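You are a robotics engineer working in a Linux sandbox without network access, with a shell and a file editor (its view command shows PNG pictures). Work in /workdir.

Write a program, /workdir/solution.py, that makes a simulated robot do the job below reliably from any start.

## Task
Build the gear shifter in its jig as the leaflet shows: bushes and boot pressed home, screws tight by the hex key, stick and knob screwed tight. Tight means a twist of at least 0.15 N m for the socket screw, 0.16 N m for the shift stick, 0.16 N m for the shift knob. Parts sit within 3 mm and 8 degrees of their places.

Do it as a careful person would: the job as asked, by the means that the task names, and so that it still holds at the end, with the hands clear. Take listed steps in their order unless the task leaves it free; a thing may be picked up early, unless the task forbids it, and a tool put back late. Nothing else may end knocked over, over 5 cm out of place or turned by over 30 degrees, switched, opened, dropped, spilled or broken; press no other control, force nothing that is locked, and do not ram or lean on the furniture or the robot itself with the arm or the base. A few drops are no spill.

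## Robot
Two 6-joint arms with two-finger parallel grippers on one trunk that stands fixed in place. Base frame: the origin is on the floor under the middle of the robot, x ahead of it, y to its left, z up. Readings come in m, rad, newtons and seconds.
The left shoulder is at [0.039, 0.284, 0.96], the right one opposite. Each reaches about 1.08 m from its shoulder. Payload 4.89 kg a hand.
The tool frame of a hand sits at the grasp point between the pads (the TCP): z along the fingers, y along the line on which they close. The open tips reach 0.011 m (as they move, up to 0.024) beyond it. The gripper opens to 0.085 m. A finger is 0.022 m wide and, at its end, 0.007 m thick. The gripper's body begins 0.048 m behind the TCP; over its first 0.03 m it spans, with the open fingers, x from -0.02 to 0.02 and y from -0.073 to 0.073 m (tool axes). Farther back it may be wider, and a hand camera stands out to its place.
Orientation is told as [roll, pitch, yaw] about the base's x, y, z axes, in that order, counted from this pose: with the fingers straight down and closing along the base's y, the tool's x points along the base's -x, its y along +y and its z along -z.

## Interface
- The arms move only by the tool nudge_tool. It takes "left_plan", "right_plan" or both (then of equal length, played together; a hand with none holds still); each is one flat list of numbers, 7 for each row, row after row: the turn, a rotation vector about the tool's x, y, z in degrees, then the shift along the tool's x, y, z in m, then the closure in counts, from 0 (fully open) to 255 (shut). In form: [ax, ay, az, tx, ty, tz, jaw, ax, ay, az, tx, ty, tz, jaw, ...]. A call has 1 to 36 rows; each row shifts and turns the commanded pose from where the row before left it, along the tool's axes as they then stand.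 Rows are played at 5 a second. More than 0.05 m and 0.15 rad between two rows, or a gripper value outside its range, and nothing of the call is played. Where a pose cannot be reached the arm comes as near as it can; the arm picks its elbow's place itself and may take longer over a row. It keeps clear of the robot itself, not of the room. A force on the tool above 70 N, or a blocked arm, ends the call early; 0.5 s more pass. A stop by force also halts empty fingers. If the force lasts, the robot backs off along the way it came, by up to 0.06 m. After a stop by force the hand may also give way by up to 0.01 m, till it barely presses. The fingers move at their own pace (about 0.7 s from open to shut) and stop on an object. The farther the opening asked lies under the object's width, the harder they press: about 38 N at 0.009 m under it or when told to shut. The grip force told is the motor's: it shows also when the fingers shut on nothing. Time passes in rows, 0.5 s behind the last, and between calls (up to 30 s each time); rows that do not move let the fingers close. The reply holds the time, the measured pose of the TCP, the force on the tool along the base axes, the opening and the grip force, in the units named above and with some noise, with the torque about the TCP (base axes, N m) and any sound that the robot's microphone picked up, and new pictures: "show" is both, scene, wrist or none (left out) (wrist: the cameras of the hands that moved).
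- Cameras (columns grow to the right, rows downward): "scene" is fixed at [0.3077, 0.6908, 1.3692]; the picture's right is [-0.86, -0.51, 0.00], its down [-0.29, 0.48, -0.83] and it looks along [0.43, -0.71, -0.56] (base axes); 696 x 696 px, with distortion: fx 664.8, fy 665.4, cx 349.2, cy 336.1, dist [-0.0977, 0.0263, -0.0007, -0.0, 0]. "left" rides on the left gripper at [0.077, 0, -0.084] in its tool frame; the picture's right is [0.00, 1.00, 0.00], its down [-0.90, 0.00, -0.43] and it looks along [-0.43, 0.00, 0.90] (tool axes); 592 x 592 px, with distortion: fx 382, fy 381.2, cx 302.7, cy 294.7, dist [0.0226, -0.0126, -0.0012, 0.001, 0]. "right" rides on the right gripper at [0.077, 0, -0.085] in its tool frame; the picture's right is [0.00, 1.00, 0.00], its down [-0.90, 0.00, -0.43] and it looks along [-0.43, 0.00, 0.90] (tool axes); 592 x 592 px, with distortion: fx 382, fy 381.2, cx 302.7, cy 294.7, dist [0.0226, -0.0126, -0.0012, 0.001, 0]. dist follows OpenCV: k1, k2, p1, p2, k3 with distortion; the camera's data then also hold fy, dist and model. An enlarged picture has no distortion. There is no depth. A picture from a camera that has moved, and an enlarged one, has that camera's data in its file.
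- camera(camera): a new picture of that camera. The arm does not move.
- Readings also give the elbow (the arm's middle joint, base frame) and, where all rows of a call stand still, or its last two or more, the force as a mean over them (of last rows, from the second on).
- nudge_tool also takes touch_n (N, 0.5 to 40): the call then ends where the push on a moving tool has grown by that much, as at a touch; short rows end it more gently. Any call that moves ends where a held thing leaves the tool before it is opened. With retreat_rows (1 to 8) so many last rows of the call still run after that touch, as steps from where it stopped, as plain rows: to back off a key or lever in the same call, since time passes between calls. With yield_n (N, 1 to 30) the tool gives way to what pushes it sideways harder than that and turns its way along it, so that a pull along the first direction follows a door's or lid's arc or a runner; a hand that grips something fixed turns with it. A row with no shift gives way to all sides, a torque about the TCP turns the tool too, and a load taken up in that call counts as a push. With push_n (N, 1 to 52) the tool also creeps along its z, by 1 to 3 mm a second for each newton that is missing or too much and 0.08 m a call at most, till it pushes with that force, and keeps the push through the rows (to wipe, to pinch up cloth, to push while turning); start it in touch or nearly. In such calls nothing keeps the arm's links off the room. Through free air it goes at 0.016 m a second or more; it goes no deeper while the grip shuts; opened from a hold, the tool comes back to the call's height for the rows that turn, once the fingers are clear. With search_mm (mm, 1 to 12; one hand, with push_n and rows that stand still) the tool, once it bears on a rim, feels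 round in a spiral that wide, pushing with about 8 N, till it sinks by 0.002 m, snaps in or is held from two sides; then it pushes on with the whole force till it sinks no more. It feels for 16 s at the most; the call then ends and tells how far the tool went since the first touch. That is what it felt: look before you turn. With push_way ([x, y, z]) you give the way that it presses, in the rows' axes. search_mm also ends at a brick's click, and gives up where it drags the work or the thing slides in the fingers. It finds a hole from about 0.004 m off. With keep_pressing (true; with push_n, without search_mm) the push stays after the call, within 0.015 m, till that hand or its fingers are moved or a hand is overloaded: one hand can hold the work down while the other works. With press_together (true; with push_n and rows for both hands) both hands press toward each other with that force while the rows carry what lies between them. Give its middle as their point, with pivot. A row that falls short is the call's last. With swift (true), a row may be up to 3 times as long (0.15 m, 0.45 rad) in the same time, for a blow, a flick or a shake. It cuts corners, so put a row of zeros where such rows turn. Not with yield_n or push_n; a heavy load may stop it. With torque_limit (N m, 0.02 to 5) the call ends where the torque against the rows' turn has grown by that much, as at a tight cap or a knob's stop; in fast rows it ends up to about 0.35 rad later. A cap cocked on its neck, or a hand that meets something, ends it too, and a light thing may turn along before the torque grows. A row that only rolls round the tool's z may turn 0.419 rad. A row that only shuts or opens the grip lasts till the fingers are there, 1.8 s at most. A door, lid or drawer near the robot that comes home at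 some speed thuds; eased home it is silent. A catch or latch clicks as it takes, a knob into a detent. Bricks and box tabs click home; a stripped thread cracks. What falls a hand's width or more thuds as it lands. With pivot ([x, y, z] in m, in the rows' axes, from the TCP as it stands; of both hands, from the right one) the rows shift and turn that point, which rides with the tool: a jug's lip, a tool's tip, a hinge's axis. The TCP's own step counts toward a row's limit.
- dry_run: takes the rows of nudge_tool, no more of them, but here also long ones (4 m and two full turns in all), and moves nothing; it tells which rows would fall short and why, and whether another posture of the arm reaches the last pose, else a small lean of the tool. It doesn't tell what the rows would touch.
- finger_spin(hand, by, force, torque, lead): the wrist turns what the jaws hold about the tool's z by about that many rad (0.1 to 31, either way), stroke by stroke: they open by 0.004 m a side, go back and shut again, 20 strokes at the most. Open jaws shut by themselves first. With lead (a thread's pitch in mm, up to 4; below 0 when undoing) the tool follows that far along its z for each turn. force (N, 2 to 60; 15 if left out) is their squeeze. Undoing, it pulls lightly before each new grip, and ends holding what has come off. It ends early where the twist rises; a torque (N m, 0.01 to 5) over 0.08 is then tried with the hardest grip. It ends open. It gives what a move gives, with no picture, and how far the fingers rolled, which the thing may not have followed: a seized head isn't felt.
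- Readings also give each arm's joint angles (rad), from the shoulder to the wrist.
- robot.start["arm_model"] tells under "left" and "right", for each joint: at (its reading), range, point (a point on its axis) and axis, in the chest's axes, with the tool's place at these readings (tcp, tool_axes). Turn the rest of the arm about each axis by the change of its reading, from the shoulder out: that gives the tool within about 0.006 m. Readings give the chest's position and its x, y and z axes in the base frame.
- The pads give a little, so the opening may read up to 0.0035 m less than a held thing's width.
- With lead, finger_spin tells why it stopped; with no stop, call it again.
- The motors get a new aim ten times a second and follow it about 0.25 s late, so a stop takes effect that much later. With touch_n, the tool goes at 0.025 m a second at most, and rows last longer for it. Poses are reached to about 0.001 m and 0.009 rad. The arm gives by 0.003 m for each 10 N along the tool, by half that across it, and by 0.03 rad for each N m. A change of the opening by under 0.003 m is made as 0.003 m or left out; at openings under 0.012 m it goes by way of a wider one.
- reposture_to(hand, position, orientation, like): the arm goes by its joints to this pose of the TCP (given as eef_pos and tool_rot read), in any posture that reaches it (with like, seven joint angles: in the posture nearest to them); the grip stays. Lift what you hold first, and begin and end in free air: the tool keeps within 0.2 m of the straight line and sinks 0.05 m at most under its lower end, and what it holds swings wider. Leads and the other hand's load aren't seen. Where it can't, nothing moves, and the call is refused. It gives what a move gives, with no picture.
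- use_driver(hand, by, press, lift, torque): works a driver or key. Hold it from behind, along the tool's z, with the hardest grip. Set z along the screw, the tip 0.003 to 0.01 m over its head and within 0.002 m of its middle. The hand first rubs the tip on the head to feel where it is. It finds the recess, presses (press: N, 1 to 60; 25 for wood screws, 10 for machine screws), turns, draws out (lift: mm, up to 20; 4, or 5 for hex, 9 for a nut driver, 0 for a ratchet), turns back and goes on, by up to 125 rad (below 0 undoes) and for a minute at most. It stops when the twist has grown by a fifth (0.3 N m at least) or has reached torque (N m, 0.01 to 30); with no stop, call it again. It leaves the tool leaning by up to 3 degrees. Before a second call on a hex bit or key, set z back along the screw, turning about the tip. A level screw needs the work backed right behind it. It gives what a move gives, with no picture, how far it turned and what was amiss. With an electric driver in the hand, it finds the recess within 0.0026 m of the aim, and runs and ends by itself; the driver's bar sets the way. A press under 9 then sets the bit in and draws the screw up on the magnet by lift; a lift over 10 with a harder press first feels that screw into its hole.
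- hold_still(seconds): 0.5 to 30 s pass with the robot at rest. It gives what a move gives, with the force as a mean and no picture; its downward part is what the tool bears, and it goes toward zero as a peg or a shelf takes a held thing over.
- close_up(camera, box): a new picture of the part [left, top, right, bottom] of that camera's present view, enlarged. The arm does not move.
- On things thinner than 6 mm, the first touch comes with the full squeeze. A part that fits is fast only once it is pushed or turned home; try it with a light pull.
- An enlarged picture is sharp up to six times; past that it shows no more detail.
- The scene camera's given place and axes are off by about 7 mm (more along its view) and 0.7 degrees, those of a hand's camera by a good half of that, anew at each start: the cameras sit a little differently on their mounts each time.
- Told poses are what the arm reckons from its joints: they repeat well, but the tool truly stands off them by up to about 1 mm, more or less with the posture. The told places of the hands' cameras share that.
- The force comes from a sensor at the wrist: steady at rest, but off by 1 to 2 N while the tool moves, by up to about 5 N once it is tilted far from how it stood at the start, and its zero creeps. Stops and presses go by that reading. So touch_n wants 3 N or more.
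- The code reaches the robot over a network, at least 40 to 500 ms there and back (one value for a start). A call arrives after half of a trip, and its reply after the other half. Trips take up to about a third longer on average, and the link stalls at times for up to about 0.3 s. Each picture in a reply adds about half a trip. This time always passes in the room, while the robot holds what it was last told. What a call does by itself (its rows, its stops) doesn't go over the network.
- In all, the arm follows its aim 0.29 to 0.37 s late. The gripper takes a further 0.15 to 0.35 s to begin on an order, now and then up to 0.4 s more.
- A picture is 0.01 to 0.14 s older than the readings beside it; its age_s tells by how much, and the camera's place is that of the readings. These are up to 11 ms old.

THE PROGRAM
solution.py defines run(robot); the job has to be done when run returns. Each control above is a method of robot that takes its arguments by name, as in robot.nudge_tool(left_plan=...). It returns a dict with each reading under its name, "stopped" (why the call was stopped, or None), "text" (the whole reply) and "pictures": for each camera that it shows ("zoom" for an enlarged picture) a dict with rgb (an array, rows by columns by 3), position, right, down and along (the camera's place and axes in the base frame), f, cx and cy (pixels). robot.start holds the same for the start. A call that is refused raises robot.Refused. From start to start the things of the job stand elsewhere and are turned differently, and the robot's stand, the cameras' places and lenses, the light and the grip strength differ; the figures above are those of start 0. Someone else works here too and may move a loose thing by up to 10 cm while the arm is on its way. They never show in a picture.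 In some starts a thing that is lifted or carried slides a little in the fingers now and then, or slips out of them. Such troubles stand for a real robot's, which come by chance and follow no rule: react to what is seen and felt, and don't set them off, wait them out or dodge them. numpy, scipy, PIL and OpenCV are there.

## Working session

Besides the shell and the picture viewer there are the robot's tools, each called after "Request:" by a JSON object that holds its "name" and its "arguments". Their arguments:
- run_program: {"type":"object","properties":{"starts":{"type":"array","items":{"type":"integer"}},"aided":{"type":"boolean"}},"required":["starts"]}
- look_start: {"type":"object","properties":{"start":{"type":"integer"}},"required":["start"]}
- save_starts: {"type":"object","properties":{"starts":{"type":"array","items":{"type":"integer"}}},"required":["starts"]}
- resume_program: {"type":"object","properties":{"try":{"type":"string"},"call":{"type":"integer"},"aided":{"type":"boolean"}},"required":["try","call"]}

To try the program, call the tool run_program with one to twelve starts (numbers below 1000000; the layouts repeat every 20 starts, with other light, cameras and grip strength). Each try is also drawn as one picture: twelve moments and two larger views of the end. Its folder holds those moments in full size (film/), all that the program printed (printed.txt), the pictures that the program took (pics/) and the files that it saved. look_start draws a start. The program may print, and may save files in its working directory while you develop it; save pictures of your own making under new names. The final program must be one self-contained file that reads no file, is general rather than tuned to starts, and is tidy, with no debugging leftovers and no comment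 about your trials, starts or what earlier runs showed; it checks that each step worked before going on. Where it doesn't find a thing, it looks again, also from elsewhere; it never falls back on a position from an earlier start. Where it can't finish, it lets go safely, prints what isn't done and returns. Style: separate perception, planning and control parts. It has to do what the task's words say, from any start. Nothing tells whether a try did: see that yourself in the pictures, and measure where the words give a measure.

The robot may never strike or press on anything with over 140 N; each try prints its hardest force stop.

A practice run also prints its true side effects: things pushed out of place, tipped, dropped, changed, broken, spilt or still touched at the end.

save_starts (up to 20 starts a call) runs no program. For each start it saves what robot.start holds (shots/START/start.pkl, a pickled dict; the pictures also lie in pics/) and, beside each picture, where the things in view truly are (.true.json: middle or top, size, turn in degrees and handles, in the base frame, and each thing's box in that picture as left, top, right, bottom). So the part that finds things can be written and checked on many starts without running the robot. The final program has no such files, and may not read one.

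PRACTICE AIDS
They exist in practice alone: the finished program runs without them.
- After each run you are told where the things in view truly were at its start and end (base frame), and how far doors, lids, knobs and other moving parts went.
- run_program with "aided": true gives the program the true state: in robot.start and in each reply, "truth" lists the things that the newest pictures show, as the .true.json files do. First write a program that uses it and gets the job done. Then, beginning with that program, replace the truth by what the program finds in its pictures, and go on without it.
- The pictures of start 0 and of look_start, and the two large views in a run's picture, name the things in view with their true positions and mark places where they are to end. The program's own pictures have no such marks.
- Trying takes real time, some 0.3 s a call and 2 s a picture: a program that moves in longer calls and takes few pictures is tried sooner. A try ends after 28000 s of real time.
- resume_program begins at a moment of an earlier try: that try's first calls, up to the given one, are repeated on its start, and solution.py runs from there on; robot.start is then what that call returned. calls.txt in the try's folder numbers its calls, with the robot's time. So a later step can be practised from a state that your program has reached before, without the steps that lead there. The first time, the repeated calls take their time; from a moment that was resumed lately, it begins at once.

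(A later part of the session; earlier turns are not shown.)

Request:
{"name": "run_program", "arguments": {"starts": [61,62,64,66,70,72,74,75,78,73,63]}}

```text
start 61: the program ran to its end; ended at 1961 s after 794 calls; force stops 0; side effects: none; picture: runs/024_start61/film.png
truly, at the start (base frame, m): dowel pin middle [0.72, -0.216, 0.767], turned -65.0 degrees; dowel pin middle [0.735, -0.248, 0.767], turned -65.0 degrees; white pivot cup middle [0.703, -0.099, 0.748], turned -24.0 degrees; blue pivot cap middle [0.78, 0.171, 0.747], turned -8.0 degrees; ball lever middle [0.858, -0.123, 0.79], turned 41.0 degrees; brass thrust ring middle [0.737, -0.374, 0.785], turned -65.0 degrees; red collar middle [0.947, 0.044, 0.756], turned -36.0 degrees; retainer plate middle [0.848, 0.4, 0.747], turned 70.0 degrees; yellow mount bush middle [0.677, -0.248, 0.773], turned -65.0 degrees; yellow mount bush middle [0.699, -0.293, 0.773], turned -65.0 degrees; socket screw middle [0.753, -0.295, 0.77], turned -65.0 degrees; socket screw middle [0.768, -0.327, 0.77], turned -65.0 degrees; socket screw middle [0.783, -0.358, 0.77], turned -65.0 degrees; socket screw middle [0.798, -0.39, 0.77], turned -65.0 degrees; dust boot middle [0.747, 0.377, 0.752], turned 73.0 degrees; shift stick middle [0.798, -0.251, 0.816], turned -65.0 degrees
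truly, at the end (base frame, m): dowel pin middle [0.831, 0.042, 0.795], turned -12.0 degrees; dowel pin middle [0.83, -0.022, 0.795], turned -57.0 degrees; blue pivot cap middle [0.83, 0.01, 0.799], turned -48.0 degrees; red collar middle [0.83, 0.01, 0.798], turned -91.0 degrees; retainer plate middle [0.83, 0.011, 0.821], turned -90.0 degrees; yellow mount bush middle [0.831, 0.076, 0.76], turned -110.0 degrees; yellow mount bush middle [0.829, -0.056, 0.76], turned 30.0 degrees; socket screw middle [0.813, 0.043, 0.803], turned -125.0 degrees; socket screw middle [0.847, -0.022, 0.803], turned 23.0 degrees; socket screw middle [0.847, 0.042, 0.803], turned -14.0 degrees; socket screw middle [0.813, -0.021, 0.803], turned -43.0 degrees; dust boot middle [0.83, 0.011, 0.834], turned -16.0 degrees; shift stick middle [0.83, 0.01, 0.892], turned -44.0 degrees; shift knob middle [0.83, 0.011, 0.943], turned 4.0 degrees

start 62: the program ran to its end; ended at 1839 s after 796 calls; force stops 0; side effects: none; picture: runs/024_start62/film.png
truly, at the start (base frame, m): dowel pin middle [0.836, -0.218, 0.767], turned -112.0 degrees; dowel pin middle [0.824, -0.25, 0.767], turned -112.0 degrees; white pivot cup middle [0.707, -0.042, 0.748], turned -115.0 degrees; blue pivot cap middle [0.908, 0.409, 0.747], turned -139.0 degrees; ball lever middle [0.738, -0.136, 0.79], turned -92.0 degrees; brass thrust ring middle [0.733, -0.338, 0.785], turned -112.0 degrees; red collar middle [0.837, 0.257, 0.756], turned -104.0 degrees; retainer plate middle [0.684, 0.052, 0.747], turned -130.0 degrees; yellow mount bush middle [0.784, -0.208, 0.773], turned -112.0 degrees; yellow mount bush middle [0.766, -0.254, 0.773], turned -112.0 degrees; socket screw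 middle [0.801, -0.295, 0.77], turned -112.0 degrees; socket screw middle [0.789, -0.328, 0.77], turned -112.0 degrees; socket screw middle [0.776, -0.36, 0.77], turned -112.0 degrees; socket screw middle [0.763, -0.393, 0.77], turned -112.0 degrees; dust boot middle [0.743, 0.223, 0.752], turned -53.0 degrees; shift stick middle [0.865, -0.299, 0.816], turned -112.0 degrees
truly, at the end (base frame, m): dowel pin middle [0.83, -0.072, 0.795], turned -102.0 degrees; blue pivot cap middle [0.83, -0.04, 0.799], turned 158.0 degrees; red collar middle [0.83, -0.04, 0.798], turned 89.0 degrees; retainer plate middle [0.83, -0.04, 0.821], turned -91.0 degrees; yellow mount bush middle [0.831, 0.026, 0.76], turned -50.0 degrees; yellow mount bush middle [0.829, -0.106, 0.76], turned -21.0 degrees; socket screw middle [0.813, -0.008, 0.803], turned 107.0 degrees; socket screw middle [0.847, -0.073, 0.803], turned -100.0 degrees; socket screw middle [0.847, -0.009, 0.803], turned -22.0 degrees; socket screw middle [0.813, -0.072, 0.803], turned -87.0 degrees; dust boot middle [0.83, -0.041, 0.835], turned -126.0 degrees; shift stick middle [0.83, -0.041, 0.892], turned -94.0 degrees; shift knob middle [0.83, -0.042, 0.943], turned 92.0 degrees

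start 64: the program ran to its end; ended at 2134 s after 767 calls; force stops 0; side effects: none; picture: runs/024_start64/film.png
truly, at the start (base frame, m): dowel pin middle [0.823, -0.189, 0.767], turned -100.0 degrees; dowel pin middle [0.816, -0.223, 0.767], turned -100.0 degrees; white pivot cup middle [0.873, 0.336, 0.748], turned 36.0 degrees; blue pivot cap middle [0.76, 0.381, 0.747], turned -1.0 degrees; ball lever middle [0.965, -0.303, 0.79], turned 113.0 degrees; brass thrust ring middle [0.745, -0.327, 0.785], turned -100.0 degrees; red collar middle [0.761, -0.092, 0.756], turned 24.0 degrees; retainer plate middle [0.807, 0.178, 0.747], turned 42.0 degrees; yellow mount bush middle [0.77, -0.189, 0.773], turned -100.0 degrees; yellow mount bush middle [0.761, -0.239, 0.773], turned -100.0 degrees; socket screw middle [0.804, -0.272, 0.77], turned -100.0 degrees; socket screw middle [0.797, -0.306, 0.77], turned -100.0 degrees; socket screw middle [0.791, -0.341, 0.77], turned -100.0 degrees; socket screw middle [0.785, -0.375, 0.77], turned -100.0 degrees; dust boot middle [0.71, 0.188, 0.752], turned 62.0 degrees; shift stick middle [0.866, -0.263, 0.816], turned -100.0 degrees
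truly, at the end (base frame, m): ball lever middle [0.879, 0.009, 0.811], turned 89.0 degrees; red collar middle [0.88, 0.009, 0.798], turned -90.0 degrees; retainer plate middle [0.88, 0.009, 0.821], turned -90.0 degrees; yellow mount bush middle [0.88, 0.075, 0.76], turned -139.0 degrees; yellow mount bush middle [0.879, -0.057, 0.76], turned -11.0 degrees; socket screw middle [0.863, 0.041, 0.803], turned 49.0 degrees; socket screw middle [0.897, -0.023, 0.803], turned 40.0 degrees; socket screw middle [0.792, -0.34, 0.771], turned -122.0 degrees; socket screw middle [0.785, -0.375, 0.77], turned -100.0 degrees; dust boot middle [0.71, 0.188, 0.752], turned 62.0 degrees; shift stick middle [0.866, -0.263, 0.816], turned -100.0 degrees; shift knob middle [0.854, -0.321, 0.795], turned -100.0 degrees

start 66: the program ran to its end; ended at 1715 s after 490 calls; force stops 0; side effects: none; picture: runs/024_start66/film.png
truly, at the start (base frame, m): dowel pin middle [0.823, -0.161, 0.767], turned -111.0 degrees; dowel pin middle [0.811, -0.193, 0.767], turned -111.0 degrees; white pivot cup middle [0.802, 0.158, 0.748], turned -158.0 degrees; blue pivot cap middle [0.77, -0.053, 0.747], turned -57.0 degrees; ball lever middle [0.673, -0.019, 0.79], turned 129.0 degrees; brass thrust ring middle [0.721, -0.282, 0.785], turned -111.0 degrees; red collar middle [0.845, 0.435, 0.756], turned 159.0 degrees; retainer plate middle [0.783, 0.287, 0.747], turned 128.0 degrees; yellow mount bush middle [0.771, -0.151, 0.773], turned -111.0 degrees; yellow mount bush middle [0.753, -0.198, 0.773], turned -111.0 degrees; socket screw middle [0.789, -0.239, 0.77], turned -111.0 degrees; socket screw middle [0.777, -0.271, 0.77], turned -111.0 degrees; socket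 screw middle [0.765, -0.304, 0.77], turned -111.0 degrees; socket screw middle [0.752, -0.337, 0.77], turned -111.0 degrees; dust boot middle [0.978, 0.018, 0.752], turned 98.0 degrees; shift stick middle [0.853, -0.241, 0.816], turned -111.0 degrees
truly, at the end (base frame, m): dowel pin middle [0.88, 0.041, 0.795], turned -110.0 degrees; dowel pin middle [0.881, -0.022, 0.795], turned -99.0 degrees; white pivot cup middle [0.881, 0.009, 0.785], turned 162.0 degrees; blue pivot cap middle [0.77, -0.053, 0.747], turned -57.0 degrees; ball lever middle [0.881, 0.009, 0.811], turned 90.0 degrees; brass thrust ring middle [0.721, -0.282, 0.785], turned -111.0 degrees; red collar middle [0.845, 0.435, 0.756], turned 159.0 degrees; retainer plate middle [0.783, 0.287, 0.747], turned 128.0 degrees; yellow mount bush middle [0.88, 0.076, 0.76], turned -139.0 degrees; yellow mount bush middle [0.881, -0.056, 0.76], turned -30.0 degrees; socket screw middle [0.789, -0.239, 0.77], turned -111.0 degrees; socket screw middle [0.777, -0.271, 0.77], turned -111.0 degrees; socket screw middle [0.765, -0.304, 0.77], turned -111.0 degrees; socket screw middle [0.752, -0.337, 0.77], turned -111.0 degrees; dust boot middle [0.946, 0.249, 0.752], turned 131.0 degrees; shift stick middle [0.853, -0.241, 0.816], turned -111.0 degrees

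start 70: the program ran to its end; ended at 1909 s after 863 calls; force stops 0; side effects: none; picture: runs/024_start70/film.png
truly, at the start (base frame, m): dowel pin middle [0.895, -0.195, 0.767], turned -96.0 degrees; dowel pin middle [0.891, -0.23, 0.767], turned -96.0 degrees; white pivot cup middle [0.687, 0.306, 0.748], turned -178.0 degrees; blue pivot cap middle [0.711, 0.119, 0.747], turned -41.0 degrees; ball lever middle [1.0, -0.077, 0.79], turned -4.0 degrees; brass thrust ring middle [0.827, -0.339, 0.785], turned -96.0 degrees; red collar middle [0.755, -0.093, 0.756], turned -38.0 degrees; retainer plate middle [0.982, 0.224, 0.747], turned 68.0 degrees; yellow mount bush middle [0.842, -0.2, 0.773], turned -96.0 degrees; yellow mount bush middle [0.837, -0.249, 0.773], turned -96.0 degrees; socket screw middle [0.882, -0.279, 0.77], turned -96.0 degrees; socket screw middle [0.878, -0.314, 0.77], turned -96.0 degrees; socket screw middle [0.874, -0.349, 0.77], turned -96.0 degrees; socket screw middle [0.871, -0.384, 0.77], turned -96.0 degrees; dust boot middle [0.791, 0.246, 0.752], turned 172.0 degrees; shift stick middle [0.943, -0.266, 0.816], turned -96.0 degrees
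truly, at the end (base frame, m): dowel pin middle [0.88, -0.072, 0.795], turned -81.0 degrees; white pivot cup middle [0.88, -0.04, 0.784], turned 105.0 degrees; blue pivot cap middle [0.88, -0.04, 0.799], turned -21.0 degrees; ball lever middle [0.88, -0.039, 0.811], turned -95.0 degrees; red collar middle [0.88, -0.04, 0.798], turned 89.0 degrees; retainer plate middle [0.88, -0.04, 0.821], turned 89.0 degrees; yellow mount bush middle [0.879, -0.106, 0.76], turned -10.0 degrees; socket screw middle [0.863, -0.007, 0.803], turned -96.0 degrees; socket screw middle [0.897, -0.072, 0.803], turned 24.0 degrees; socket screw middle [0.897, -0.008, 0.803], turned -17.0 degrees; socket screw middle [0.863, -0.071, 0.803], turned -35.0 degrees; dust boot middle [0.88, -0.04, 0.834], turned 96.0 degrees; shift stick middle [0.88, -0.039, 0.892], turned -85.0 degrees; shift knob middle [0.88, -0.039, 0.943], turned -1.0 degrees

start 72: the program ran to its end; ended at 2417 s after 990 calls; force stops 0; side effects: none; picture: runs/024_start72/film.png
truly, at the start (base frame, m): dowel pin middle [0.777, -0.201, 0.767], turned -89.0 degrees; dowel pin middle [0.778, -0.236, 0.767], turned -89.0 degrees; white pivot cup middle [1.025, -0.017, 0.748], turned 160.0 degrees; blue pivot cap middle [0.74, 0.291, 0.747], turned -73.0 degrees; ball lever middle [0.758, -0.093, 0.79], turned -178.0 degrees; brass thrust ring middle [0.728, -0.352, 0.785], turned -89.0 degrees; red collar middle [0.747, 0.001, 0.756], turned -34.0 degrees; retainer plate middle [0.819, 0.174, 0.747], turned -151.0 degrees; yellow mount bush middle [0.726, -0.212, 0.773], turned -89.0 degrees; yellow mount bush middle [0.726, -0.262, 0.773], turned -89.0 degrees; socket screw middle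 [0.775, -0.286, 0.77], turned -89.0 degrees; socket screw middle [0.775, -0.321, 0.77], turned -89.0 degrees; socket screw middle [0.776, -0.356, 0.77], turned -89.0 degrees; socket screw middle [0.776, -0.391, 0.77], turned -89.0 degrees; dust boot middle [1.035, 0.143, 0.752], turned 78.0 degrees; shift stick middle [0.834, -0.265, 0.816], turned -89.0 degrees
truly, at the end (base frame, m): dowel pin middle [0.881, 0.042, 0.795], turned -57.0 degrees; dowel pin middle [0.879, -0.022, 0.795], turned -80.0 degrees; red collar middle [0.88, 0.01, 0.798], turned -91.0 degrees; retainer plate middle [0.88, 0.01, 0.821], turned -91.0 degrees; yellow mount bush middle [0.881, 0.076, 0.76], turned -132.0 degrees; yellow mount bush middle [0.879, -0.056, 0.76], turned 0.0 degrees; socket screw middle [0.863, 0.042, 0.803], turned -85.0 degrees; socket screw middle [0.897, -0.022, 0.803], turned 133.0 degrees; socket screw middle [0.897, 0.042, 0.803], turned -12.0 degrees; socket screw middle [0.863, -0.022, 0.803], turned -66.0 degrees; dust boot middle [0.88, 0.01, 0.834], turned 24.0 degrees; shift stick middle [0.88, 0.011, 0.892], turned -74.0 degrees; shift knob middle [0.88, 0.011, 0.943], turned 16.0 degrees

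start 74: the program ran to its end; ended at 797 s after 259 calls; force stops 0; side effects: none; picture: runs/024_start74/film.png
truly, at the start (base frame, m): dowel pin middle [0.75, -0.091, 0.767], turned -98.0 degrees; dowel pin middle [0.745, -0.126, 0.767], turned -98.0 degrees; white pivot cup middle [0.677, 0.394, 0.748], turned 56.0 degrees; blue pivot cap middle [0.732, 0.062, 0.747], turned 88.0 degrees; ball lever middle [0.698, 0.154, 0.79], turned -52.0 degrees; brass thrust ring middle [0.678, -0.233, 0.785], turned -98.0 degrees; red collar middle [0.719, 0.282, 0.756], turned 90.0 degrees; retainer plate middle [0.939, 0.361, 0.747], turned -43.0 degrees; yellow mount bush middle [0.697, -0.094, 0.773], turned -98.0 degrees; yellow mount bush middle [0.69, -0.144, 0.773], turned -98.0 degrees; socket screw middle [0.735, -0.175, 0.77], turned -98.0 degrees; socket screw middle [0.73, -0.21, 0.77], turned -98.0 degrees; socket screw middle [0.725, -0.244, 0.77], turned -98.0 degrees; socket screw middle [0.721, -0.279, 0.77], turned -98.0 degrees; dust boot middle [0.817, 0.352, 0.752], turned -53.0 degrees; shift stick middle [0.797, -0.163, 0.816], turned -98.0 degrees
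truly, at the end (base frame, m): dowel pin middle [0.831, 0.142, 0.795], turned -50.0 degrees; dowel pin middle [0.831, 0.079, 0.795], turned -81.0 degrees; white pivot cup middle [0.677, 0.394, 0.748], turned 56.0 degrees; blue pivot cap middle [0.732, 0.062, 0.747], turned 88.0 degrees; ball lever middle [0.698, 0.154, 0.79], turned -52.0 degrees; brass thrust ring middle [0.678, -0.233, 0.785], turned -98.0 degrees; red collar middle [0.719, 0.282, 0.756], turned 90.0 degrees; retainer plate middle [0.939, 0.361, 0.747], turned -43.0 degrees; yellow mount bush middle [0.826, 0.455, 0.753], turned -75.0 degrees; yellow mount bush middle [0.69, -0.144, 0.773], turned -98.0 degrees; socket screw middle [0.735, -0.175, 0.77], turned -98.0 degrees; socket screw middle [0.73, -0.21, 0.77], turned -98.0 degrees; socket screw middle [0.725, -0.244, 0.77], turned -98.0 degrees; socket screw middle [0.721, -0.279, 0.77], turned -98.0 degrees; dust boot middle [0.817, 0.352, 0.752], turned -53.0 degrees; shift stick middle [0.797, -0.163, 0.816], turned -98.0 degrees

start 75: the program ran to its end; ended at 1378 s after 404 calls; force stops 0; side effects: sh lever on the floor; picture: runs/024_start75/film.png
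truly, at the start (base frame, m): dowel pin middle [0.756, -0.181, 0.767], turned -74.0 degrees; dowel pin middle [0.766, -0.214, 0.767], turned -74.0 degrees; white pivot cup middle [0.863, 0.33, 0.748], turned 37.0 degrees; blue pivot cap middle [0.932, 0.155, 0.747], turned 172.0 degrees; ball lever middle [0.664, 0.007, 0.751], turned 75.0 degrees; brass thrust ring middle [0.748, -0.339, 0.785], turned -74.0 degrees; red collar middle [0.66, -0.058, 0.756], turned -11.0 degrees; retainer plate middle [0.687, 0.111, 0.747], turned -74.0 degrees; yellow mount bush middle [0.709, -0.205, 0.773], turned -74.0 degrees; yellow mount bush middle [0.723, -0.253, 0.773], turned -74.0 degrees; socket screw middle [0.776, -0.264, 0.77], turned -74.0 degrees; socket screw middle [0.786, -0.297, 0.77], turned -74.0 degrees; socket screw middle [0.795, -0.331, 0.77], turned -74.0 degrees; socket screw middle [0.805, -0.364, 0.77], turned -74.0 degrees; dust boot middle [0.834, 0.2, 0.752], turned -8.0 degrees; shift stick middle [0.828, -0.228, 0.816], turned -74.0 degrees
truly, at the end (base frame, m): dowel pin middle [0.83, 0.042, 0.795], turned -10.0 degrees; dowel pin middle [0.83, -0.022, 0.795], turned -60.0 degrees; white pivot cup middle [0.83, 0.01, 0.785], turned -23.0 degrees; blue pivot cap middle [0.932, 0.155, 0.747], turned 172.0 degrees; ball lever middle [0.279, 0.115, 0.011], turned 135.0 degrees; brass thrust ring middle [0.748, -0.339, 0.785], turned -74.0 degrees; red collar middle [0.66, -0.058, 0.756], turned -11.0 degrees; retainer plate middle [0.687, 0.111, 0.747], turned -74.0 degrees; yellow mount bush middle [0.831, 0.076, 0.76], turned -139.0 degrees; yellow mount bush middle [0.83, -0.056, 0.76], turned 14.0 degrees; socket screw middle [0.776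, -0.264, 0.77], turned -74.0 degrees; socket screw middle [0.786, -0.297, 0.77], turned -74.0 degrees; socket screw middle [0.795, -0.331, 0.77], turned -74.0 degrees; socket screw middle [0.805, -0.364, 0.77], turned -74.0 degrees; dust boot middle [0.834, 0.2, 0.752], turned -8.0 degrees; shift stick middle [0.828, -0.228, 0.816], turned -74.0 degrees

start 78: the program ran to its end; ended at 2376 s after 917 calls; force stops 0; side effects: none; picture: runs/024_start78/film.png
truly, at the start (base frame, m): dowel pin middle [0.932, -0.146, 0.767], turned -89.0 degrees; dowel pin middle [0.933, -0.181, 0.767], turned -89.0 degrees; white pivot cup middle [0.714, 0.355, 0.748], turned 42.0 degrees; blue pivot cap middle [0.74, 0.257, 0.747], turned -119.0 degrees; ball lever middle [0.772, -0.417, 0.79], turned 50.0 degrees; brass thrust ring middle [0.883, -0.297, 0.785], turned -89.0 degrees; red collar middle [0.727, 0.081, 0.756], turned 82.0 degrees; retainer plate middle [0.88, 0.25, 0.747], turned 100.0 degrees; yellow mount bush middle [0.881, -0.157, 0.773], turned -89.0 degrees; yellow mount bush middle [0.882, -0.207, 0.773], turned -89.0 degrees; socket screw middle [0.93, -0.231, 0.77], turned -89.0 degrees; socket screw middle [0.931, -0.266, 0.77], turned -89.0 degrees; socket screw middle [0.931, -0.301, 0.77], turned -89.0 degrees; socket screw middle [0.932, -0.336, 0.77], turned -89.0 degrees; dust boot middle [0.805, 0.154, 0.752], turned 163.0 degrees; shift stick middle [0.99, -0.21, 0.816], turned -89.0 degrees
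truly, at the end (base frame, m): dowel pin middle [0.88, 0.042, 0.795], turned -125.0 degrees; dowel pin middle [0.879, -0.023, 0.795], turned -80.0 degrees; white pivot cup middle [0.88, 0.01, 0.784], turned -26.0 degrees; blue pivot cap middle [0.88, 0.01, 0.799], turned -176.0 degrees; red collar middle [0.88, 0.009, 0.798], turned 89.0 degrees; retainer plate middle [0.879, 0.01, 0.821], turned 89.0 degrees; yellow mount bush middle [0.881, 0.076, 0.76], turned -140.0 degrees; yellow mount bush middle [0.879, -0.056, 0.76], turned 1.0 degrees; socket screw middle [0.863, 0.042, 0.803], turned -87.0 degrees; socket screw middle [0.897, -0.022, 0.803], turned -105.0 degrees; socket screw middle [0.897, 0.041, 0.803], turned -7.0 degrees; socket screw middle [0.863, -0.022, 0.803], turned -78.0 degrees; dust boot middle [0.879, 0.01, 0.834], turned 121.0 degrees; shift stick middle [0.879, 0.009, 0.892], turned -85.0 degrees; shift knob middle [0.879, 0.009, 0.943], turned -34.0 degrees

start 73: the program ran to its end; ended at 2062 s after 802 calls; force stops 0; side effects: none; picture: runs/024_start73/film.png
truly, at the start (base frame, m): dowel pin middle [0.871, -0.22, 0.767], turned -83.0 degrees; dowel pin middle [0.875, -0.255, 0.767], turned -83.0 degrees; white pivot cup middle [0.647, 0.047, 0.748], turned -62.0 degrees; blue pivot cap middle [0.945, 0.068, 0.747], turned -146.0 degrees; ball lever middle [0.899, 0.092, 0.756], turned -133.0 degrees; brass thrust ring middle [0.837, -0.375, 0.785], turned -83.0 degrees; red collar middle [0.912, 0.304, 0.756], turned -160.0 degrees; retainer plate middle [0.863, 0.197, 0.747], turned 172.0 degrees; yellow mount bush middle [0.821, -0.237, 0.773], turned -83.0 degrees; yellow mount bush middle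 [0.827, -0.286, 0.773], turned -83.0 degrees; socket screw middle [0.877, -0.305, 0.77], turned -83.0 degrees; socket screw middle [0.881, -0.34, 0.77], turned -83.0 degrees; socket screw middle [0.886, -0.375, 0.77], turned -83.0 degrees; socket screw middle [0.89, -0.409, 0.77], turned -83.0 degrees; dust boot middle [0.753, 0.267, 0.752], turned 140.0 degrees; shift stick middle [0.934, -0.278, 0.816], turned -83.0 degrees
truly, at the end (base frame, m): dowel pin middle [0.83, -0.022, 0.795], turned -12.0 degrees; dowel pin middle [0.831, 0.042, 0.795], turned -57.0 degrees; white pivot cup middle [0.83, 0.01, 0.784], turned -104.0 degrees; blue pivot cap middle [0.83, 0.01, 0.799], turned 166.0 degrees; ball lever middle [0.83, 0.011, 0.811], turned -94.0 degrees; red collar middle [0.83, 0.011, 0.798], turned 89.0 degrees; retainer plate middle [0.831, 0.011, 0.821], turned 89.0 degrees; yellow mount bush middle [0.829, -0.056, 0.76], turned -41.0 degrees; yellow mount bush middle [0.831, 0.076, 0.76], turned 10.0 degrees; socket screw middle [0.847, -0.022, 0.803], turned 13.0 degrees; socket screw middle [0.813, 0.043, 0.803], turned -88.0 degrees; socket screw middle [0.813, -0.021, 0.803], turned 25.0 degrees; socket screw middle [0.847, 0.042, 0.803], turned -49.0 degrees; dust boot middle [0.831, 0.011, 0.834], turned 56.0 degrees; shift stick middle [0.83, 0.011, 0.892], turned -64.0 degrees; shift knob middle [0.831, 0.011, 0.943], turned 3.0 degrees

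start 63: the program ran to its end; ended at 2165 s after 875 calls; force stops 0; side effects: none; picture: runs/024_start63/film.png
truly, at the start (base frame, m): dowel pin middle [0.86, -0.185, 0.767], turned -121.0 degrees; dowel pin middle [0.842, -0.215, 0.767], turned -121.0 degrees; white pivot cup middle [0.7, 0.232, 0.748], turned -2.0 degrees; blue pivot cap middle [0.769, 0.097, 0.747], turned -164.0 degrees; ball lever middle [1.006, 0.01, 0.79], turned -98.0 degrees; brass thrust ring middle [0.738, -0.287, 0.785], turned -121.0 degrees; red collar middle [0.862, 0.177, 0.756], turned -85.0 degrees; retainer plate middle [0.964, 0.162, 0.747], turned 172.0 degrees; yellow mount bush middle [0.81, -0.167, 0.773], turned -121.0 degrees; yellow mount bush middle [0.785, -0.21, 0.773], turned -121.0 degrees; socket screw middle [0.813, -0.256, 0.77], turned -121.0 degrees; socket screw middle [0.795, -0.286, 0.77], turned -121.0 degrees; socket screw middle [0.777, -0.316, 0.77], turned -121.0 degrees; socket screw middle [0.759, -0.346, 0.77], turned -121.0 degrees; dust boot middle [0.85, 0.324, 0.752], turned 4.0 degrees; shift stick middle [0.875, -0.27, 0.816], turned -121.0 degrees
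truly, at the end (base frame, m): dowel pin middle [0.88, -0.021, 0.795], turned -125.0 degrees; dowel pin middle [0.881, 0.043, 0.795], turned -102.0 degrees; white pivot cup middle [0.88, 0.011, 0.784], turned -65.0 degrees; blue pivot cap middle [0.88, 0.01, 0.799], turned -137.0 degrees; ball lever middle [0.88, 0.011, 0.811], turned -94.0 degrees; red collar middle [0.881, 0.011, 0.798], turned -91.0 degrees; retainer plate middle [0.881, 0.011, 0.821], turned 89.0 degrees; yellow mount bush middle [0.879, -0.056, 0.76], turned -50.0 degrees; yellow mount bush middle [0.881, 0.076, 0.76], turned -170.0 degrees; socket screw middle [0.897, -0.022, 0.803], turned -127.0 degrees; socket screw middle [0.863, 0.043, 0.803], turned -169.0 degrees; socket screw middle [0.863, -0.021, 0.803], turned -20.0 degrees; socket screw middle [0.897, 0.042, 0.803], turned -85.0 degrees; dust boot middle [0.881, 0.011, 0.834], turned -66.0 degrees; shift stick middle [0.881, 0.012, 0.892], turned -104.0 degrees; shift knob middle [0.881, 0.012, 0.943], turned 19.0 degrees
```

```bash
cd /workdir; for s in 61 62 64 66 70 72 74 75 78 73 63; do echo "== $s"; grep -v '^ ' runs/024_start$s/log.txt | grep -v '^== saved' | grep -v '^Traceback' | cut -c1-200 | uniq -c | tail -14; done
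```

```text
== 61
      1 The shifter is built.
== 62
      1 core.Lost: the lever is not seen in its seat
      1 
      1 fitting the lever: the lever is not seen in its seat
      1 The shifter is built.
== 64
      1 core.Lost: the cap could not be gripped
      1 
      1 fitting the cap: the cap could not be gripped
      1 core.Lost: the screw slipped out of the fingers
      1 
      1 fitting the screw: the screw slipped out of the fingers
      4 fitting the screw: the screw can't be found
      1 Stopped, as it goes wrong again and again. Not done: fitting the screw, fitting the screw, tightening a screw, tightening a screw, tightening a screw, tightening a screw, putting the key back, fitting
== 66
      1 core.Lost: the lever is not seen in its seat
      1 
      1 fitting the lever: the lever is not seen in its seat
      4 fitting the lever: the lever can't be found
      1 Stopped, as it goes wrong again and again. Not done: fitting the lever, fitting the cap, fitting the ring, fitting the collar, fitting the plate, fitting the screw, fitting the screw, fitting the scre
== 70
      1 The shifter is built.
== 72
      1 core.Lost: the cap is not where it was
      1 
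      1 fitting the cap: the cap is not where it was
      1 core.Lost: the screw slipped out of the fingers
      1 
      1 fitting the screw: the screw slipped out of the fingers
      1 The shifter is built.
== 74
      1 core.Trouble: the bush doesn't go in
      1 
      1 fitting the bush: the bush doesn't go in
      1 core.Trouble: the bush doesn't go in
      1 
      1 fitting the bush: the bush doesn't go in
      1 core.Trouble: the bush doesn't go in
      1 
      1 fitting the bush: the bush doesn't go in
      1 core.Trouble: the bush doesn't go in
      1 
      1 fitting the bush: the bush doesn't go in
      1 fitting the bush: the bush slipped out of the fingers
      1 Stopped, as it goes wrong again and again. Not done: fitting the bush, fitting the bush, fitting the cup, fitting the lever, fitting the cap, fitting the ring, fitting the collar, fitting the plate, f
== 75
      1 core.Lost: the lever slipped out of the fingers
      1 
      1 fitting the lever: the lever slipped out of the fingers
      4 fitting the lever: the lever can't be found
      1 Stopped, as it goes wrong again and again. Not done: fitting the lever, fitting the cap, fitting the ring, fitting the collar, fitting the plate, fitting the screw, fitting the screw, fitting the scre
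== 78
      1 The shifter is built.
== 73
      1 core.Trouble: there is no free way for the arm
      1 
      1 fitting the stick: there is no free way for the arm
      1 The shifter is built.
== 63
      1 core.Trouble: there is no free way for the arm
      1 
      1 fitting the stick: there is no free way for the arm
      1 The shifter is built.
```

```bash
cd /workdir; cat src/60_job.py | sed -n 1,430p
```

```text
# ======================================================================================
# The job
# ======================================================================================


class Step(NamedTuple):
    """Where a thing belongs, in its carrier's axes, and how far above that it begins to enter."""
    kind: str
    seat: np.ndarray
    entry: float
    slide: float = 0.0    # it is let go so far up, and slides the rest of the way down the lever

    @property
    def tolerance(self):
        """How far above its seat it may seem to be when it is in."""
        return 2 * SEAT_TOLERANCE if self.kind in ("boot", "knob") else SEAT_TOLERANCE

    @property
    def rise(self):
        return self.entry - self.slide + HOVER

    def goals(self, carrier):
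        return turned_goals(shifted(carrier.pose @ self.seat, self.slide * UP), SHAPES[self.kind].period or 10 * DEG)


def leaflet_step(kind, z, entry, places=((0, 0),), slide=0):
    """The steps for the parts of a kind, from the places of their feet in the jig's axes, in mm."""
    return [Step(kind, upright(np.array([x, y, z]) * MM), entry * MM, slide * MM) for x, y in places]


STEPS = (leaflet_step("pin", -10, 10, PIN_PLACES) + leaflet_step("bush", -32.5, 11, BUSH_PLACES)
         + leaflet_step("cup", -5, 5) + leaflet_step("lever", -21.4, 31) + leaflet_step("cap", 10, 70)
         + leaflet_step("ring", 24.5, 55, slide=19) + leaflet_step("collar", 0, 80) + leaflet_step("plate", 31, 49)
         + leaflet_step("screw", 0, 39, SCREW_PLACES)
         + leaflet_step("boot", 39, 41) + leaflet_step("stick", 73.3, 7) + leaflet_step("knob", 147.5, 5))
KEY_RETURN = Step("key", upright(np.array(dict(HOLDER_STOCK)["key"]) * MM), 30 * MM)


class Thread(NamedTuple):
    """A thread's pitch, how far it runs, the twist that makes it tight, and the twist that is aimed at."""
    pitch: float
    travel: float
    needed: float
    torque: float

    @property
    def sure(self):
        """A twist that is more than is needed, for all the sensor's noise."""
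        return (self.needed + self.torque) / 2

    def angle(self, length):
        return 2 * np.pi * length / self.pitch

    def left(self, thing, seat):
        """How far a thing that began at this seat has yet to go."""
        return thing.local[2, 3] - seat[2, 3] + self.travel

    def run_down(self, thing, seat, angle):
        """Notes that a thing was turned on by an angle."""
        thing.local = shifted(thing.local, -min(self.pitch * angle / (2 * np.pi), self.left(thing, seat)) * UP)


THREADS = {"screw": Thread(1.25 * MM, 5.4 * MM, 0.15, 0.33), "stick": Thread(1.5 * MM, 6 * MM, 0.16, 0.24),
           "knob": Thread(1.5 * MM, 9 * MM, 0.16, 0.42)}
SOCKET_DEPTH = 4.5 * MM
WALL_X = 1.08
SURVEY_PLACES = (("left", 0.76, 0.10), ("left", 0.76, 0.36), ("right", 0.76, -0.38), ("right", 0.76, -0.12))
OVERVIEW_SHIFTS = ((0, 0), (-0.05, 0.07), (0.05, -0.07))
SURE_SCORE = 0.45
LEAST_SCORE = 0.2
SEEN_SUPPORT = 0.35
SURE_SUPPORT = 0.5
HOVER = 7 * MM
SEAT_TOLERANCE = 1.5 * MM
ATTEMPTS = 5
KEY_TOUCH = 3.5
KEY_PUSH = 4
KEY_PLAY = 3 * DEG
FINGER_TWIST = 0.12     # at this twist the fingers leave a screw to the key
KEY_SHARE = 0.7 * MM    # the last stretch of a screw's thread, which is left to the key


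def box_round(thing, margin):
    corners = apply(thing.pose, thing.shape.corners)
    return box_corners(*zip(corners.min(0) - (margin, margin, 0), corners.max(0) + (margin, margin, 0)))


class Bench:
    """What is known of the things on the bench."""

    def __init__(self):
        self.things, self.missing, self.jig, self.holder = [], [], None, None
        self.keep_outs = [Thing("wall", upright((WALL_X, 0, BENCH_HEIGHT)))]

    def others(self, *without):
        return [thing for top in self.things for thing in top.family() if thing not in without]

    def obstacles(self, *without):
        return self.others(*without) + self.keep_outs

    def fixtures(self):
        """What stays on the bench to the end."""
        return [thing for thing in self.things if thing.kind not in GRIPS] + self.keep_outs

    def spare(self, kind):
        """A thing of this kind that is not built in yet; one that lies about comes first."""
        things = [thing for thing in self.others() if thing.kind == kind and thing.carrier is not self.jig]
        return min(things, key=lambda thing: thing.carrier is not None, default=None)

    def loose(self):
        """The things of the job that lie about."""
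        return [thing for thing in self.things if thing.kind in GRIPS]

    def seated(self, step, carrier):
        """The thing that is in the seat of this step, or None."""
        return next((thing for thing in carrier.riders if thing.kind == step.kind
                     and np.linalg.norm(thing.local[:2, 3] - step.seat[:2, 3]) < 8 * MM), None)

    def seat_under(self, thing):
        """The free seat right under a thing, as (step, carrier), or None."""
        seats = [(Step(kind, upright(np.array(place) * MM), 0), self.holder) for kind, place in HOLDER_STOCK]
        return next(((step, carrier) for step, carrier in seats + [(step, self.jig) for step in STEPS]
                     if step.kind == thing.kind and not self.seated(step, carrier)
                     and np.linalg.norm((carrier.pose @ step.seat - thing.pose)[:2, 3]) < 10 * MM), None)

    def lose(self, thing):
        self.forget(thing)
        if thing not in self.missing:
            self.missing.append(thing)

    def forget(self, thing):
        thing.ride_on(None)
        if thing in self.things:
            self.things.remove(thing)

    def enter(self, thing, carrier=None):
        """Notes that a thing is on this carrier, or by itself."""
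        self.forget(thing)
        thing.ride_on(carrier)
        if carrier is None:
            self.things.append(thing)


class Eyes:
    """Moves the hands' cameras to where they see what is asked for."""

    def __init__(self, arms, bench):
        self.arms, self.bench = arms, bench
        self.shifts = itertools.cycle(OVERVIEW_SHIFTS)
        self.first_views, self.first_shift, self.first_places = [], None, {}

    def overview(self, shift=None):
        """Pictures of the whole bench from above; each time from other places, unless their shift is given."""
        views, shift = [], shift or next(self.shifts)
        for side, *place in SURVEY_PLACES:
            arm = self.arms[side]
            arm.asked = FULL_OPENING
            arm.travel(within_reach(side, tool_pose((*np.add(place, shift), 1.12), (0, 2 * DEG, 0))), rest=1)
            views.append(arm.look())
        return views

    def survey(self):
        """Finds everything on the bench, and how the cameras sit on their mounts."""
        bench = self.bench
        bench.things, bench.keep_outs[1:] = [], [Thing("clutter", upright((0.9, 0, BENCH_HEIGHT)))]
        self.first_shift = next(self.shifts)
        views = self.overview(self.first_shift)
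        self.first_views = [copy.copy(view) for view in views]
        near_edge = detect_near_edge(views)
        for arm in self.arms.values():
            arm.optics.near_edge = near_edge
        bench.things += filter(None, [detect_leaflet(views)])
        bench.jig = self.pick_out("jig", views)
        bench.holder = self.pick_out("holder", views)
        for side in ("right", "left"):
            self.calibrate(self.arms[side])
        bench.forget(bench.holder)
        bench.holder = self.pick_out("holder", views)
        doubtful = []
        for kind in LOOSE_KINDS:
            finds = detect(views, kind, bench.others())
            if finds and finds[0][0] > SURE_SCORE and kind != "lever":
                bench.enter(finds[0][1])
            else:
                doubtful.append(kind)
        for kind in doubtful:
            if not (self.find(kind, views) or self.find(kind, self.overview())):
                raise Trouble(f"the {kind} can't be found")
        del bench.keep_outs[1:]
        self.first_places = {thing: thing.middle for thing in bench.others() if thing.kind != "leaflet"}

    def pick_out(self, kind, views):
        """Finds one of the big things in the overview."""
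        finds = detect(views, kind, self.bench.others())
        if not finds or finds[0][0] < SEEN_SUPPORT:
            raise Trouble(f"the {kind} can't be found")
        self.bench.enter(finds[0][1])
        return finds[0][1]

    def calibrate(self, arm):
        """Finds how a hand's camera sits on its mount, from pictures of the jig from several sides."""
        jig, views = self.bench.jig, []
        for pose in viewpoints(arm.side, jig.pose[:3, 3], 0.22, self.bench.obstacles(), 5):
            arm.travel(pose)
            views.append(arm.close_up(apply(jig.pose, box_corners((-85, 85), (-45, 45), (-22, 0)) * MM)))
        arm.optics.correction = calibrated(views, jig, self.bench.others())
        arm.optics.jig_pose = jig.pose

    def arm_for(self, point):
        """The arm that has a point nearer, or the one that is out anyway if it makes little difference."""
        def effort(arm):
            return np.linalg.norm(point - SHOULDERS[arm.side]) + 0.15 * np.linalg.norm(point - arm.pose[:3, 3])

        return min(self.arms.values(), key=effort)

    def views_round(self, point, distance, count, box=None, slant=0.0):
        """Pictures of a place from several sides, one after the other; enlarged to a box if one is given."""
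        arm = self.arm_for(point)
        arm.asked = FULL_OPENING
        for pose in viewpoints(arm.side, point, distance, self.bench.obstacles(), count, slant):
            arm.travel(pose)
            yield arm.look() if box is None else arm.close_up(box)

    def find(self, kind, views, earlier=None):
        """Searches these views for a thing that may rest in any way. Tells whether it was found.

        With earlier views from the same places, it is sought only where something has changed.
        """
        known, paint = self.bench.others(), SHAPES[kind].paint
        if earlier:
            moved = [thing for thing in known if np.linalg.norm(thing.middle - self.first_places.get(thing, 0)) > 4 * MM]
            masks = [foreign(view, moved, paint) & changed(view, before) for view, before in zip(views, earlier)]
            finds = [find for find in detect_fallen(views, masks, kind, known) if find[0] > LEAST_SCORE / 2]
        else:
            finds = detect(views, kind, known)[:1]
            finds += detect_fallen(views, [foreign(view, known, paint) for view in views], kind, known)
            finds = [find for find in finds if find[0] > LEAST_SCORE]
        tried, fits = [], [(SEEN_SUPPORT, None)]
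        for thing in best_first(finds):
            fresh = all(np.linalg.norm(thing.middle - place) > 20 * MM for place in tried)
            if fresh and len(tried) < 4 and fits[-1][0] < SURE_SUPPORT:
                tried.append(thing.middle)
                fits.append((self.inspect(thing), thing))
                self.bench.forget(thing)
        best = best_first(fits)[0]
        if best:
            self.bench.enter(best)
        return best is not None

    def inspect(self, thing):
        """Looks from several sides how a thing rests, and notes that. Returns how sure it is that it is there."""
        self.bench.enter(thing)
        slant = 45 * DEG if thing.kind == "lever" and tilt_of(thing.pose) < 20 * DEG else 0.0
        reach = np.linalg.norm(thing.shape.corners - thing.shape.middle, axis=1).max() + 15 * MM
        box = thing.middle + box_corners((-reach, reach), (-reach, reach), (0,))
        views = list(self.views_round(thing.middle, 0.22, 3, np.vstack([box, box_round(thing, 0)]), slant))
        return fit_resting(views, thing, self.bench.others()) if views else 0.0

    def finds_seated(self, thing, step, carrier):
        """Looks whether a thing is in a seat. If so, notes that and returns True."""
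        thing.pose = carrier.pose @ step.seat
        self.bench.enter(thing, carrier)
        heights, travel = [], THREADS[thing.kind].travel if thing.kind in THREADS and carrier is self.bench.jig else 0.0
        for view in self.views_round(thing.middle, 0.22, 2, box_round(thing, 40 * MM)):
            self.refit(view, carrier)
            heights.append(self.height_over(view, thing, 10 * MM, -travel))
        if heights and max(heights) <= step.tolerance:
            thing.pose = shifted(thing.pose, min(np.mean(heights), 0) * UP)
            return True
        self.bench.forget(thing)
        return False

    def search_for(self, thing):
        """Finds a missing thing: in the seat that it was over, near its last place, or anywhere on the bench."""
        bench, seat = self.bench, self.bench.seat_under(thing)
        views = list(self.views_round(thing.middle * (1, 1, 0) + BENCH_HEIGHT * UP, 0.32, 2))
        if views and seat and seat[1] is bench.holder and match_outline(views[0], bench.holder, 5 * MM)[0] < LEAST_SCORE:
            home_in(views[0], bench.holder, 0.11, 30 * DEG)
        if not (seat and self.finds_seated(thing, *seat)
                or self.find(thing.kind, self.overview(self.first_shift), self.first_views)
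                or self.find(thing.kind, views) or self.find(thing.kind, self.overview())):
            raise Trouble(f"the {thing.kind} can't be found")
        bench.missing.remove(thing)

    def take_stock(self):
        """Looks whether the loose things are still where they were."""
        views = self.overview()
        for thing in self.bench.loose():
            if likeness(views, [view.on_bench for view in views], thing, self.bench.others()) < LEAST_SCORE:
                self.bench.lose(thing)

    def sight(self, arm, thing):
        """Takes a close look at a thing from where the hand is. Tells whether it is there."""
        others, known = self.bench.others(), thing.pose
        view = arm.close_up(box_round(thing, 30 * MM if thing.carrier else 15 * MM))
        if thing.carrier:
            home_in(view, thing.carrier, 8 * MM, 1.5 * DEG, others)
            refine([view], thing.carrier, (3, 3, 0.3, 0.05, 0.05, 1), others)
            home_in(view, thing, 2 * MM, 5 * DEG, others)
            return refine([view], thing, STOCK_SLACK, others) > SEEN_SUPPORT
        if thing.kind == "lever":
            search(view, thing, [known], 3 * MM, others)
            support = refine([view], thing, (2, 2, 0.3, 0.05, 0.05, 0.5), others)
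        else:
            home_in(view, thing, 12 * MM, 6 * DEG, others)
            support = refine([view], thing, RESTING_SLACK, others)
        if support < SEEN_SUPPORT:
            thing.pose = known
        return support >= SEEN_SUPPORT

    def refit(self, view, carrier):
        """Corrects the pose of the jig or the holder for the small errors of the arm in its present posture."""
        if carrier is self.bench.jig:
            carrier.pose = view.optics.jig_pose
        refine([view], carrier, (1, 1, 0.4, 0.1, 0.1, 0.3), self.bench.others(), expected=levelled(carrier))

    def sight_load(self, arm, carrier, point):
        """Looks how the held thing sits in the fingers, and where the carrier is that it is to go into."""
        thing, others = arm.load, self.bench.others()
        surroundings = point + box_corners((-30, 30), (-30, 30), (0,)) * MM
        view = arm.close_up(np.vstack([surroundings, box_round(thing, 5 * MM)]))
        fit_in_hand(view, thing, arm.pose, others)
        arm.hold = inverse(arm.pose) @ thing.pose
        if carrier:
            self.refit(view, carrier)

    def sight_key(self, arm, target):
        """Looks where the tip of the held key is, and where the hole in the top of the target is."""
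        key, others = arm.load, self.bench.others()
        around = target.top + box_corners((-15, 15), (-15, 15), (-12, 0)) * MM
        view = arm.close_up(np.vstack([around, apply(key.pose, 30 * MM * UP)]))
        if fit_key_tip(view, key, others) > SEEN_SUPPORT:
            arm.hold = inverse(arm.pose) @ key.pose
        arm.carry_load()
        search(view, target, [target.pose], 3 * MM, others)
        refine([view], target, (0.5, 0.5, 0.01, 0.01, 0.01, 0.01), others)

    def height_over(self, view, thing, highest, lowest=0.0):
        """How far above its supposed pose a view shows a thing; infinite if it doesn't show it there."""
        height, score = fit_height(view, thing, lowest, highest, self.bench.others())
        return height if score > LEAST_SCORE else np.inf


class Builder:
    """Does the steps of the leaflet, checks each, and does over what went wrong."""

    def __init__(self, robot):
        self.bench = Bench()
        self.arms = {side: Arm(robot, side, self.bench) for side in SHOULDERS}
        self.arms["left"].partner, self.arms["right"].partner = self.arms["right"], self.arms["left"]
        self.eyes = Eyes(self.arms, self.bench)
        self.undone = []

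    def build(self):
        """Does the whole job; what it didn't get to stays in undone."""
        ways = {"bush": self.press_home, "screw": self.run_in, "boot": self.press_home,
                "stick": self.screw_on, "knob": self.screw_on}
        tasks = [("finding the parts", self.eyes.survey), ("laying out the parts", self.prepare)]
        screws = [step for step in STEPS if step.kind == "screw"]
        for step in STEPS:
            if step.kind == "boot":
                tasks += [("tightening a screw", functools.partial(self.tighten, screws[i:])) for i in range(len(screws))]
                tasks.append(("putting the key back", self.stow_key))
            tasks.append((f"fitting the {step.kind}", functools.partial(ways.get(step.kind, self.mount), step)))
        self.undone = [name for name, _ in tasks]
        for _, task in tasks:
            self.persist(task)
            self.undone.pop(0)

    def persist(self, task):
        """Does a task. Where it goes wrong, puts things in order and takes it up again."""
        for attempt in range(ATTEMPTS):
            try:
                if attempt:
                    self.recover(thorough=attempt > 1)
                return task()
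            except Trouble as trouble:
                print(f"{self.undone[0]}: {trouble}")
                if isinstance(trouble, Lost):
                    self.bench.lose(trouble.thing)
        raise Trouble("it goes wrong again and again")

    def recover(self, thorough):
        self.free_hands()
        if thorough and self.bench.loose():
            self.eyes.take_stock()
        while self.bench.missing:
            self.eyes.search_for(self.bench.missing[0])

    def free_hands(self):
        """Draws the hands back, and puts down what they hold."""
        for arm in self.arms.values():
            if not arm.parked:
                arm.rise(40 * MM)
            if arm.load is not None and arm.grip == KEY_GRIP:
                self.return_key(arm)
            if arm.load is not None:
                self.set_down(arm, plan_set_down(arm.side, arm.load, arm.hold, arm.grip, self.bench.obstacles(arm.load)))

    def leave(self):
        """Ends with empty hands, clear of the bench."""
        for action in [self.free_hands] * bool(self.undone) + [arm.park for arm in self.arms.values()]:
            try:
                action()
            except Trouble as trouble:
                print(f"leaving: {trouble}")

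    # ---- Picking up

    def fetch(self, thing, planner):
        """Picks a thing up in the way that planner(obstacles, sides) finds. Returns the arm."""
        plan = planner(self.bench.obstacles(thing), tuple(SHOULDERS))
        if plan is None:
            raise Trouble(f"the {thing.kind} is out of the fingers' reach")
        arm = self.arms[plan.side]
        arm.asked = FULL_OPENING
        arm.travel(within_reach(plan.side, shifted(plan.pick, LOOK_RISE * UP)))
        known = thing.pose
        if not self.eyes.sight(arm, thing):
            raise Lost(thing, "is not where it was")
        pick = thing.pose @ inverse(known) @ plan.pick
        moved = np.linalg.norm(pick[:3, 3] - plan.pick[:3, 3]) > 3 * MM or np.abs(pick - plan.pick).max() > 3 * DEG
        plan = moved and planner(self.bench.obstacles(thing), (plan.side,)) or plan._replace(pick=pick)
        opening = arm.asked = min((plan.grip.width + 2 * plan.gap) * MM, FULL_OPENING)
        above = apply(thing.pose, thing.shape.corners)[:, 2].max() - plan.pick[2, 3] + 30 * MM
        arm.travel(within_reach(plan.side, shifted(plan.pick, above * UP)), rest=0)
        arm.feel_to(plan.pick, 5 * MM)
        if np.linalg.norm(arm.pose[:3, 3] - plan.pick[:3, 3]) > 2.5 * MM or not arm.seize(thing, plan.grip):
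            arm.move_jaws(opening)
            arm.rise(above)
```

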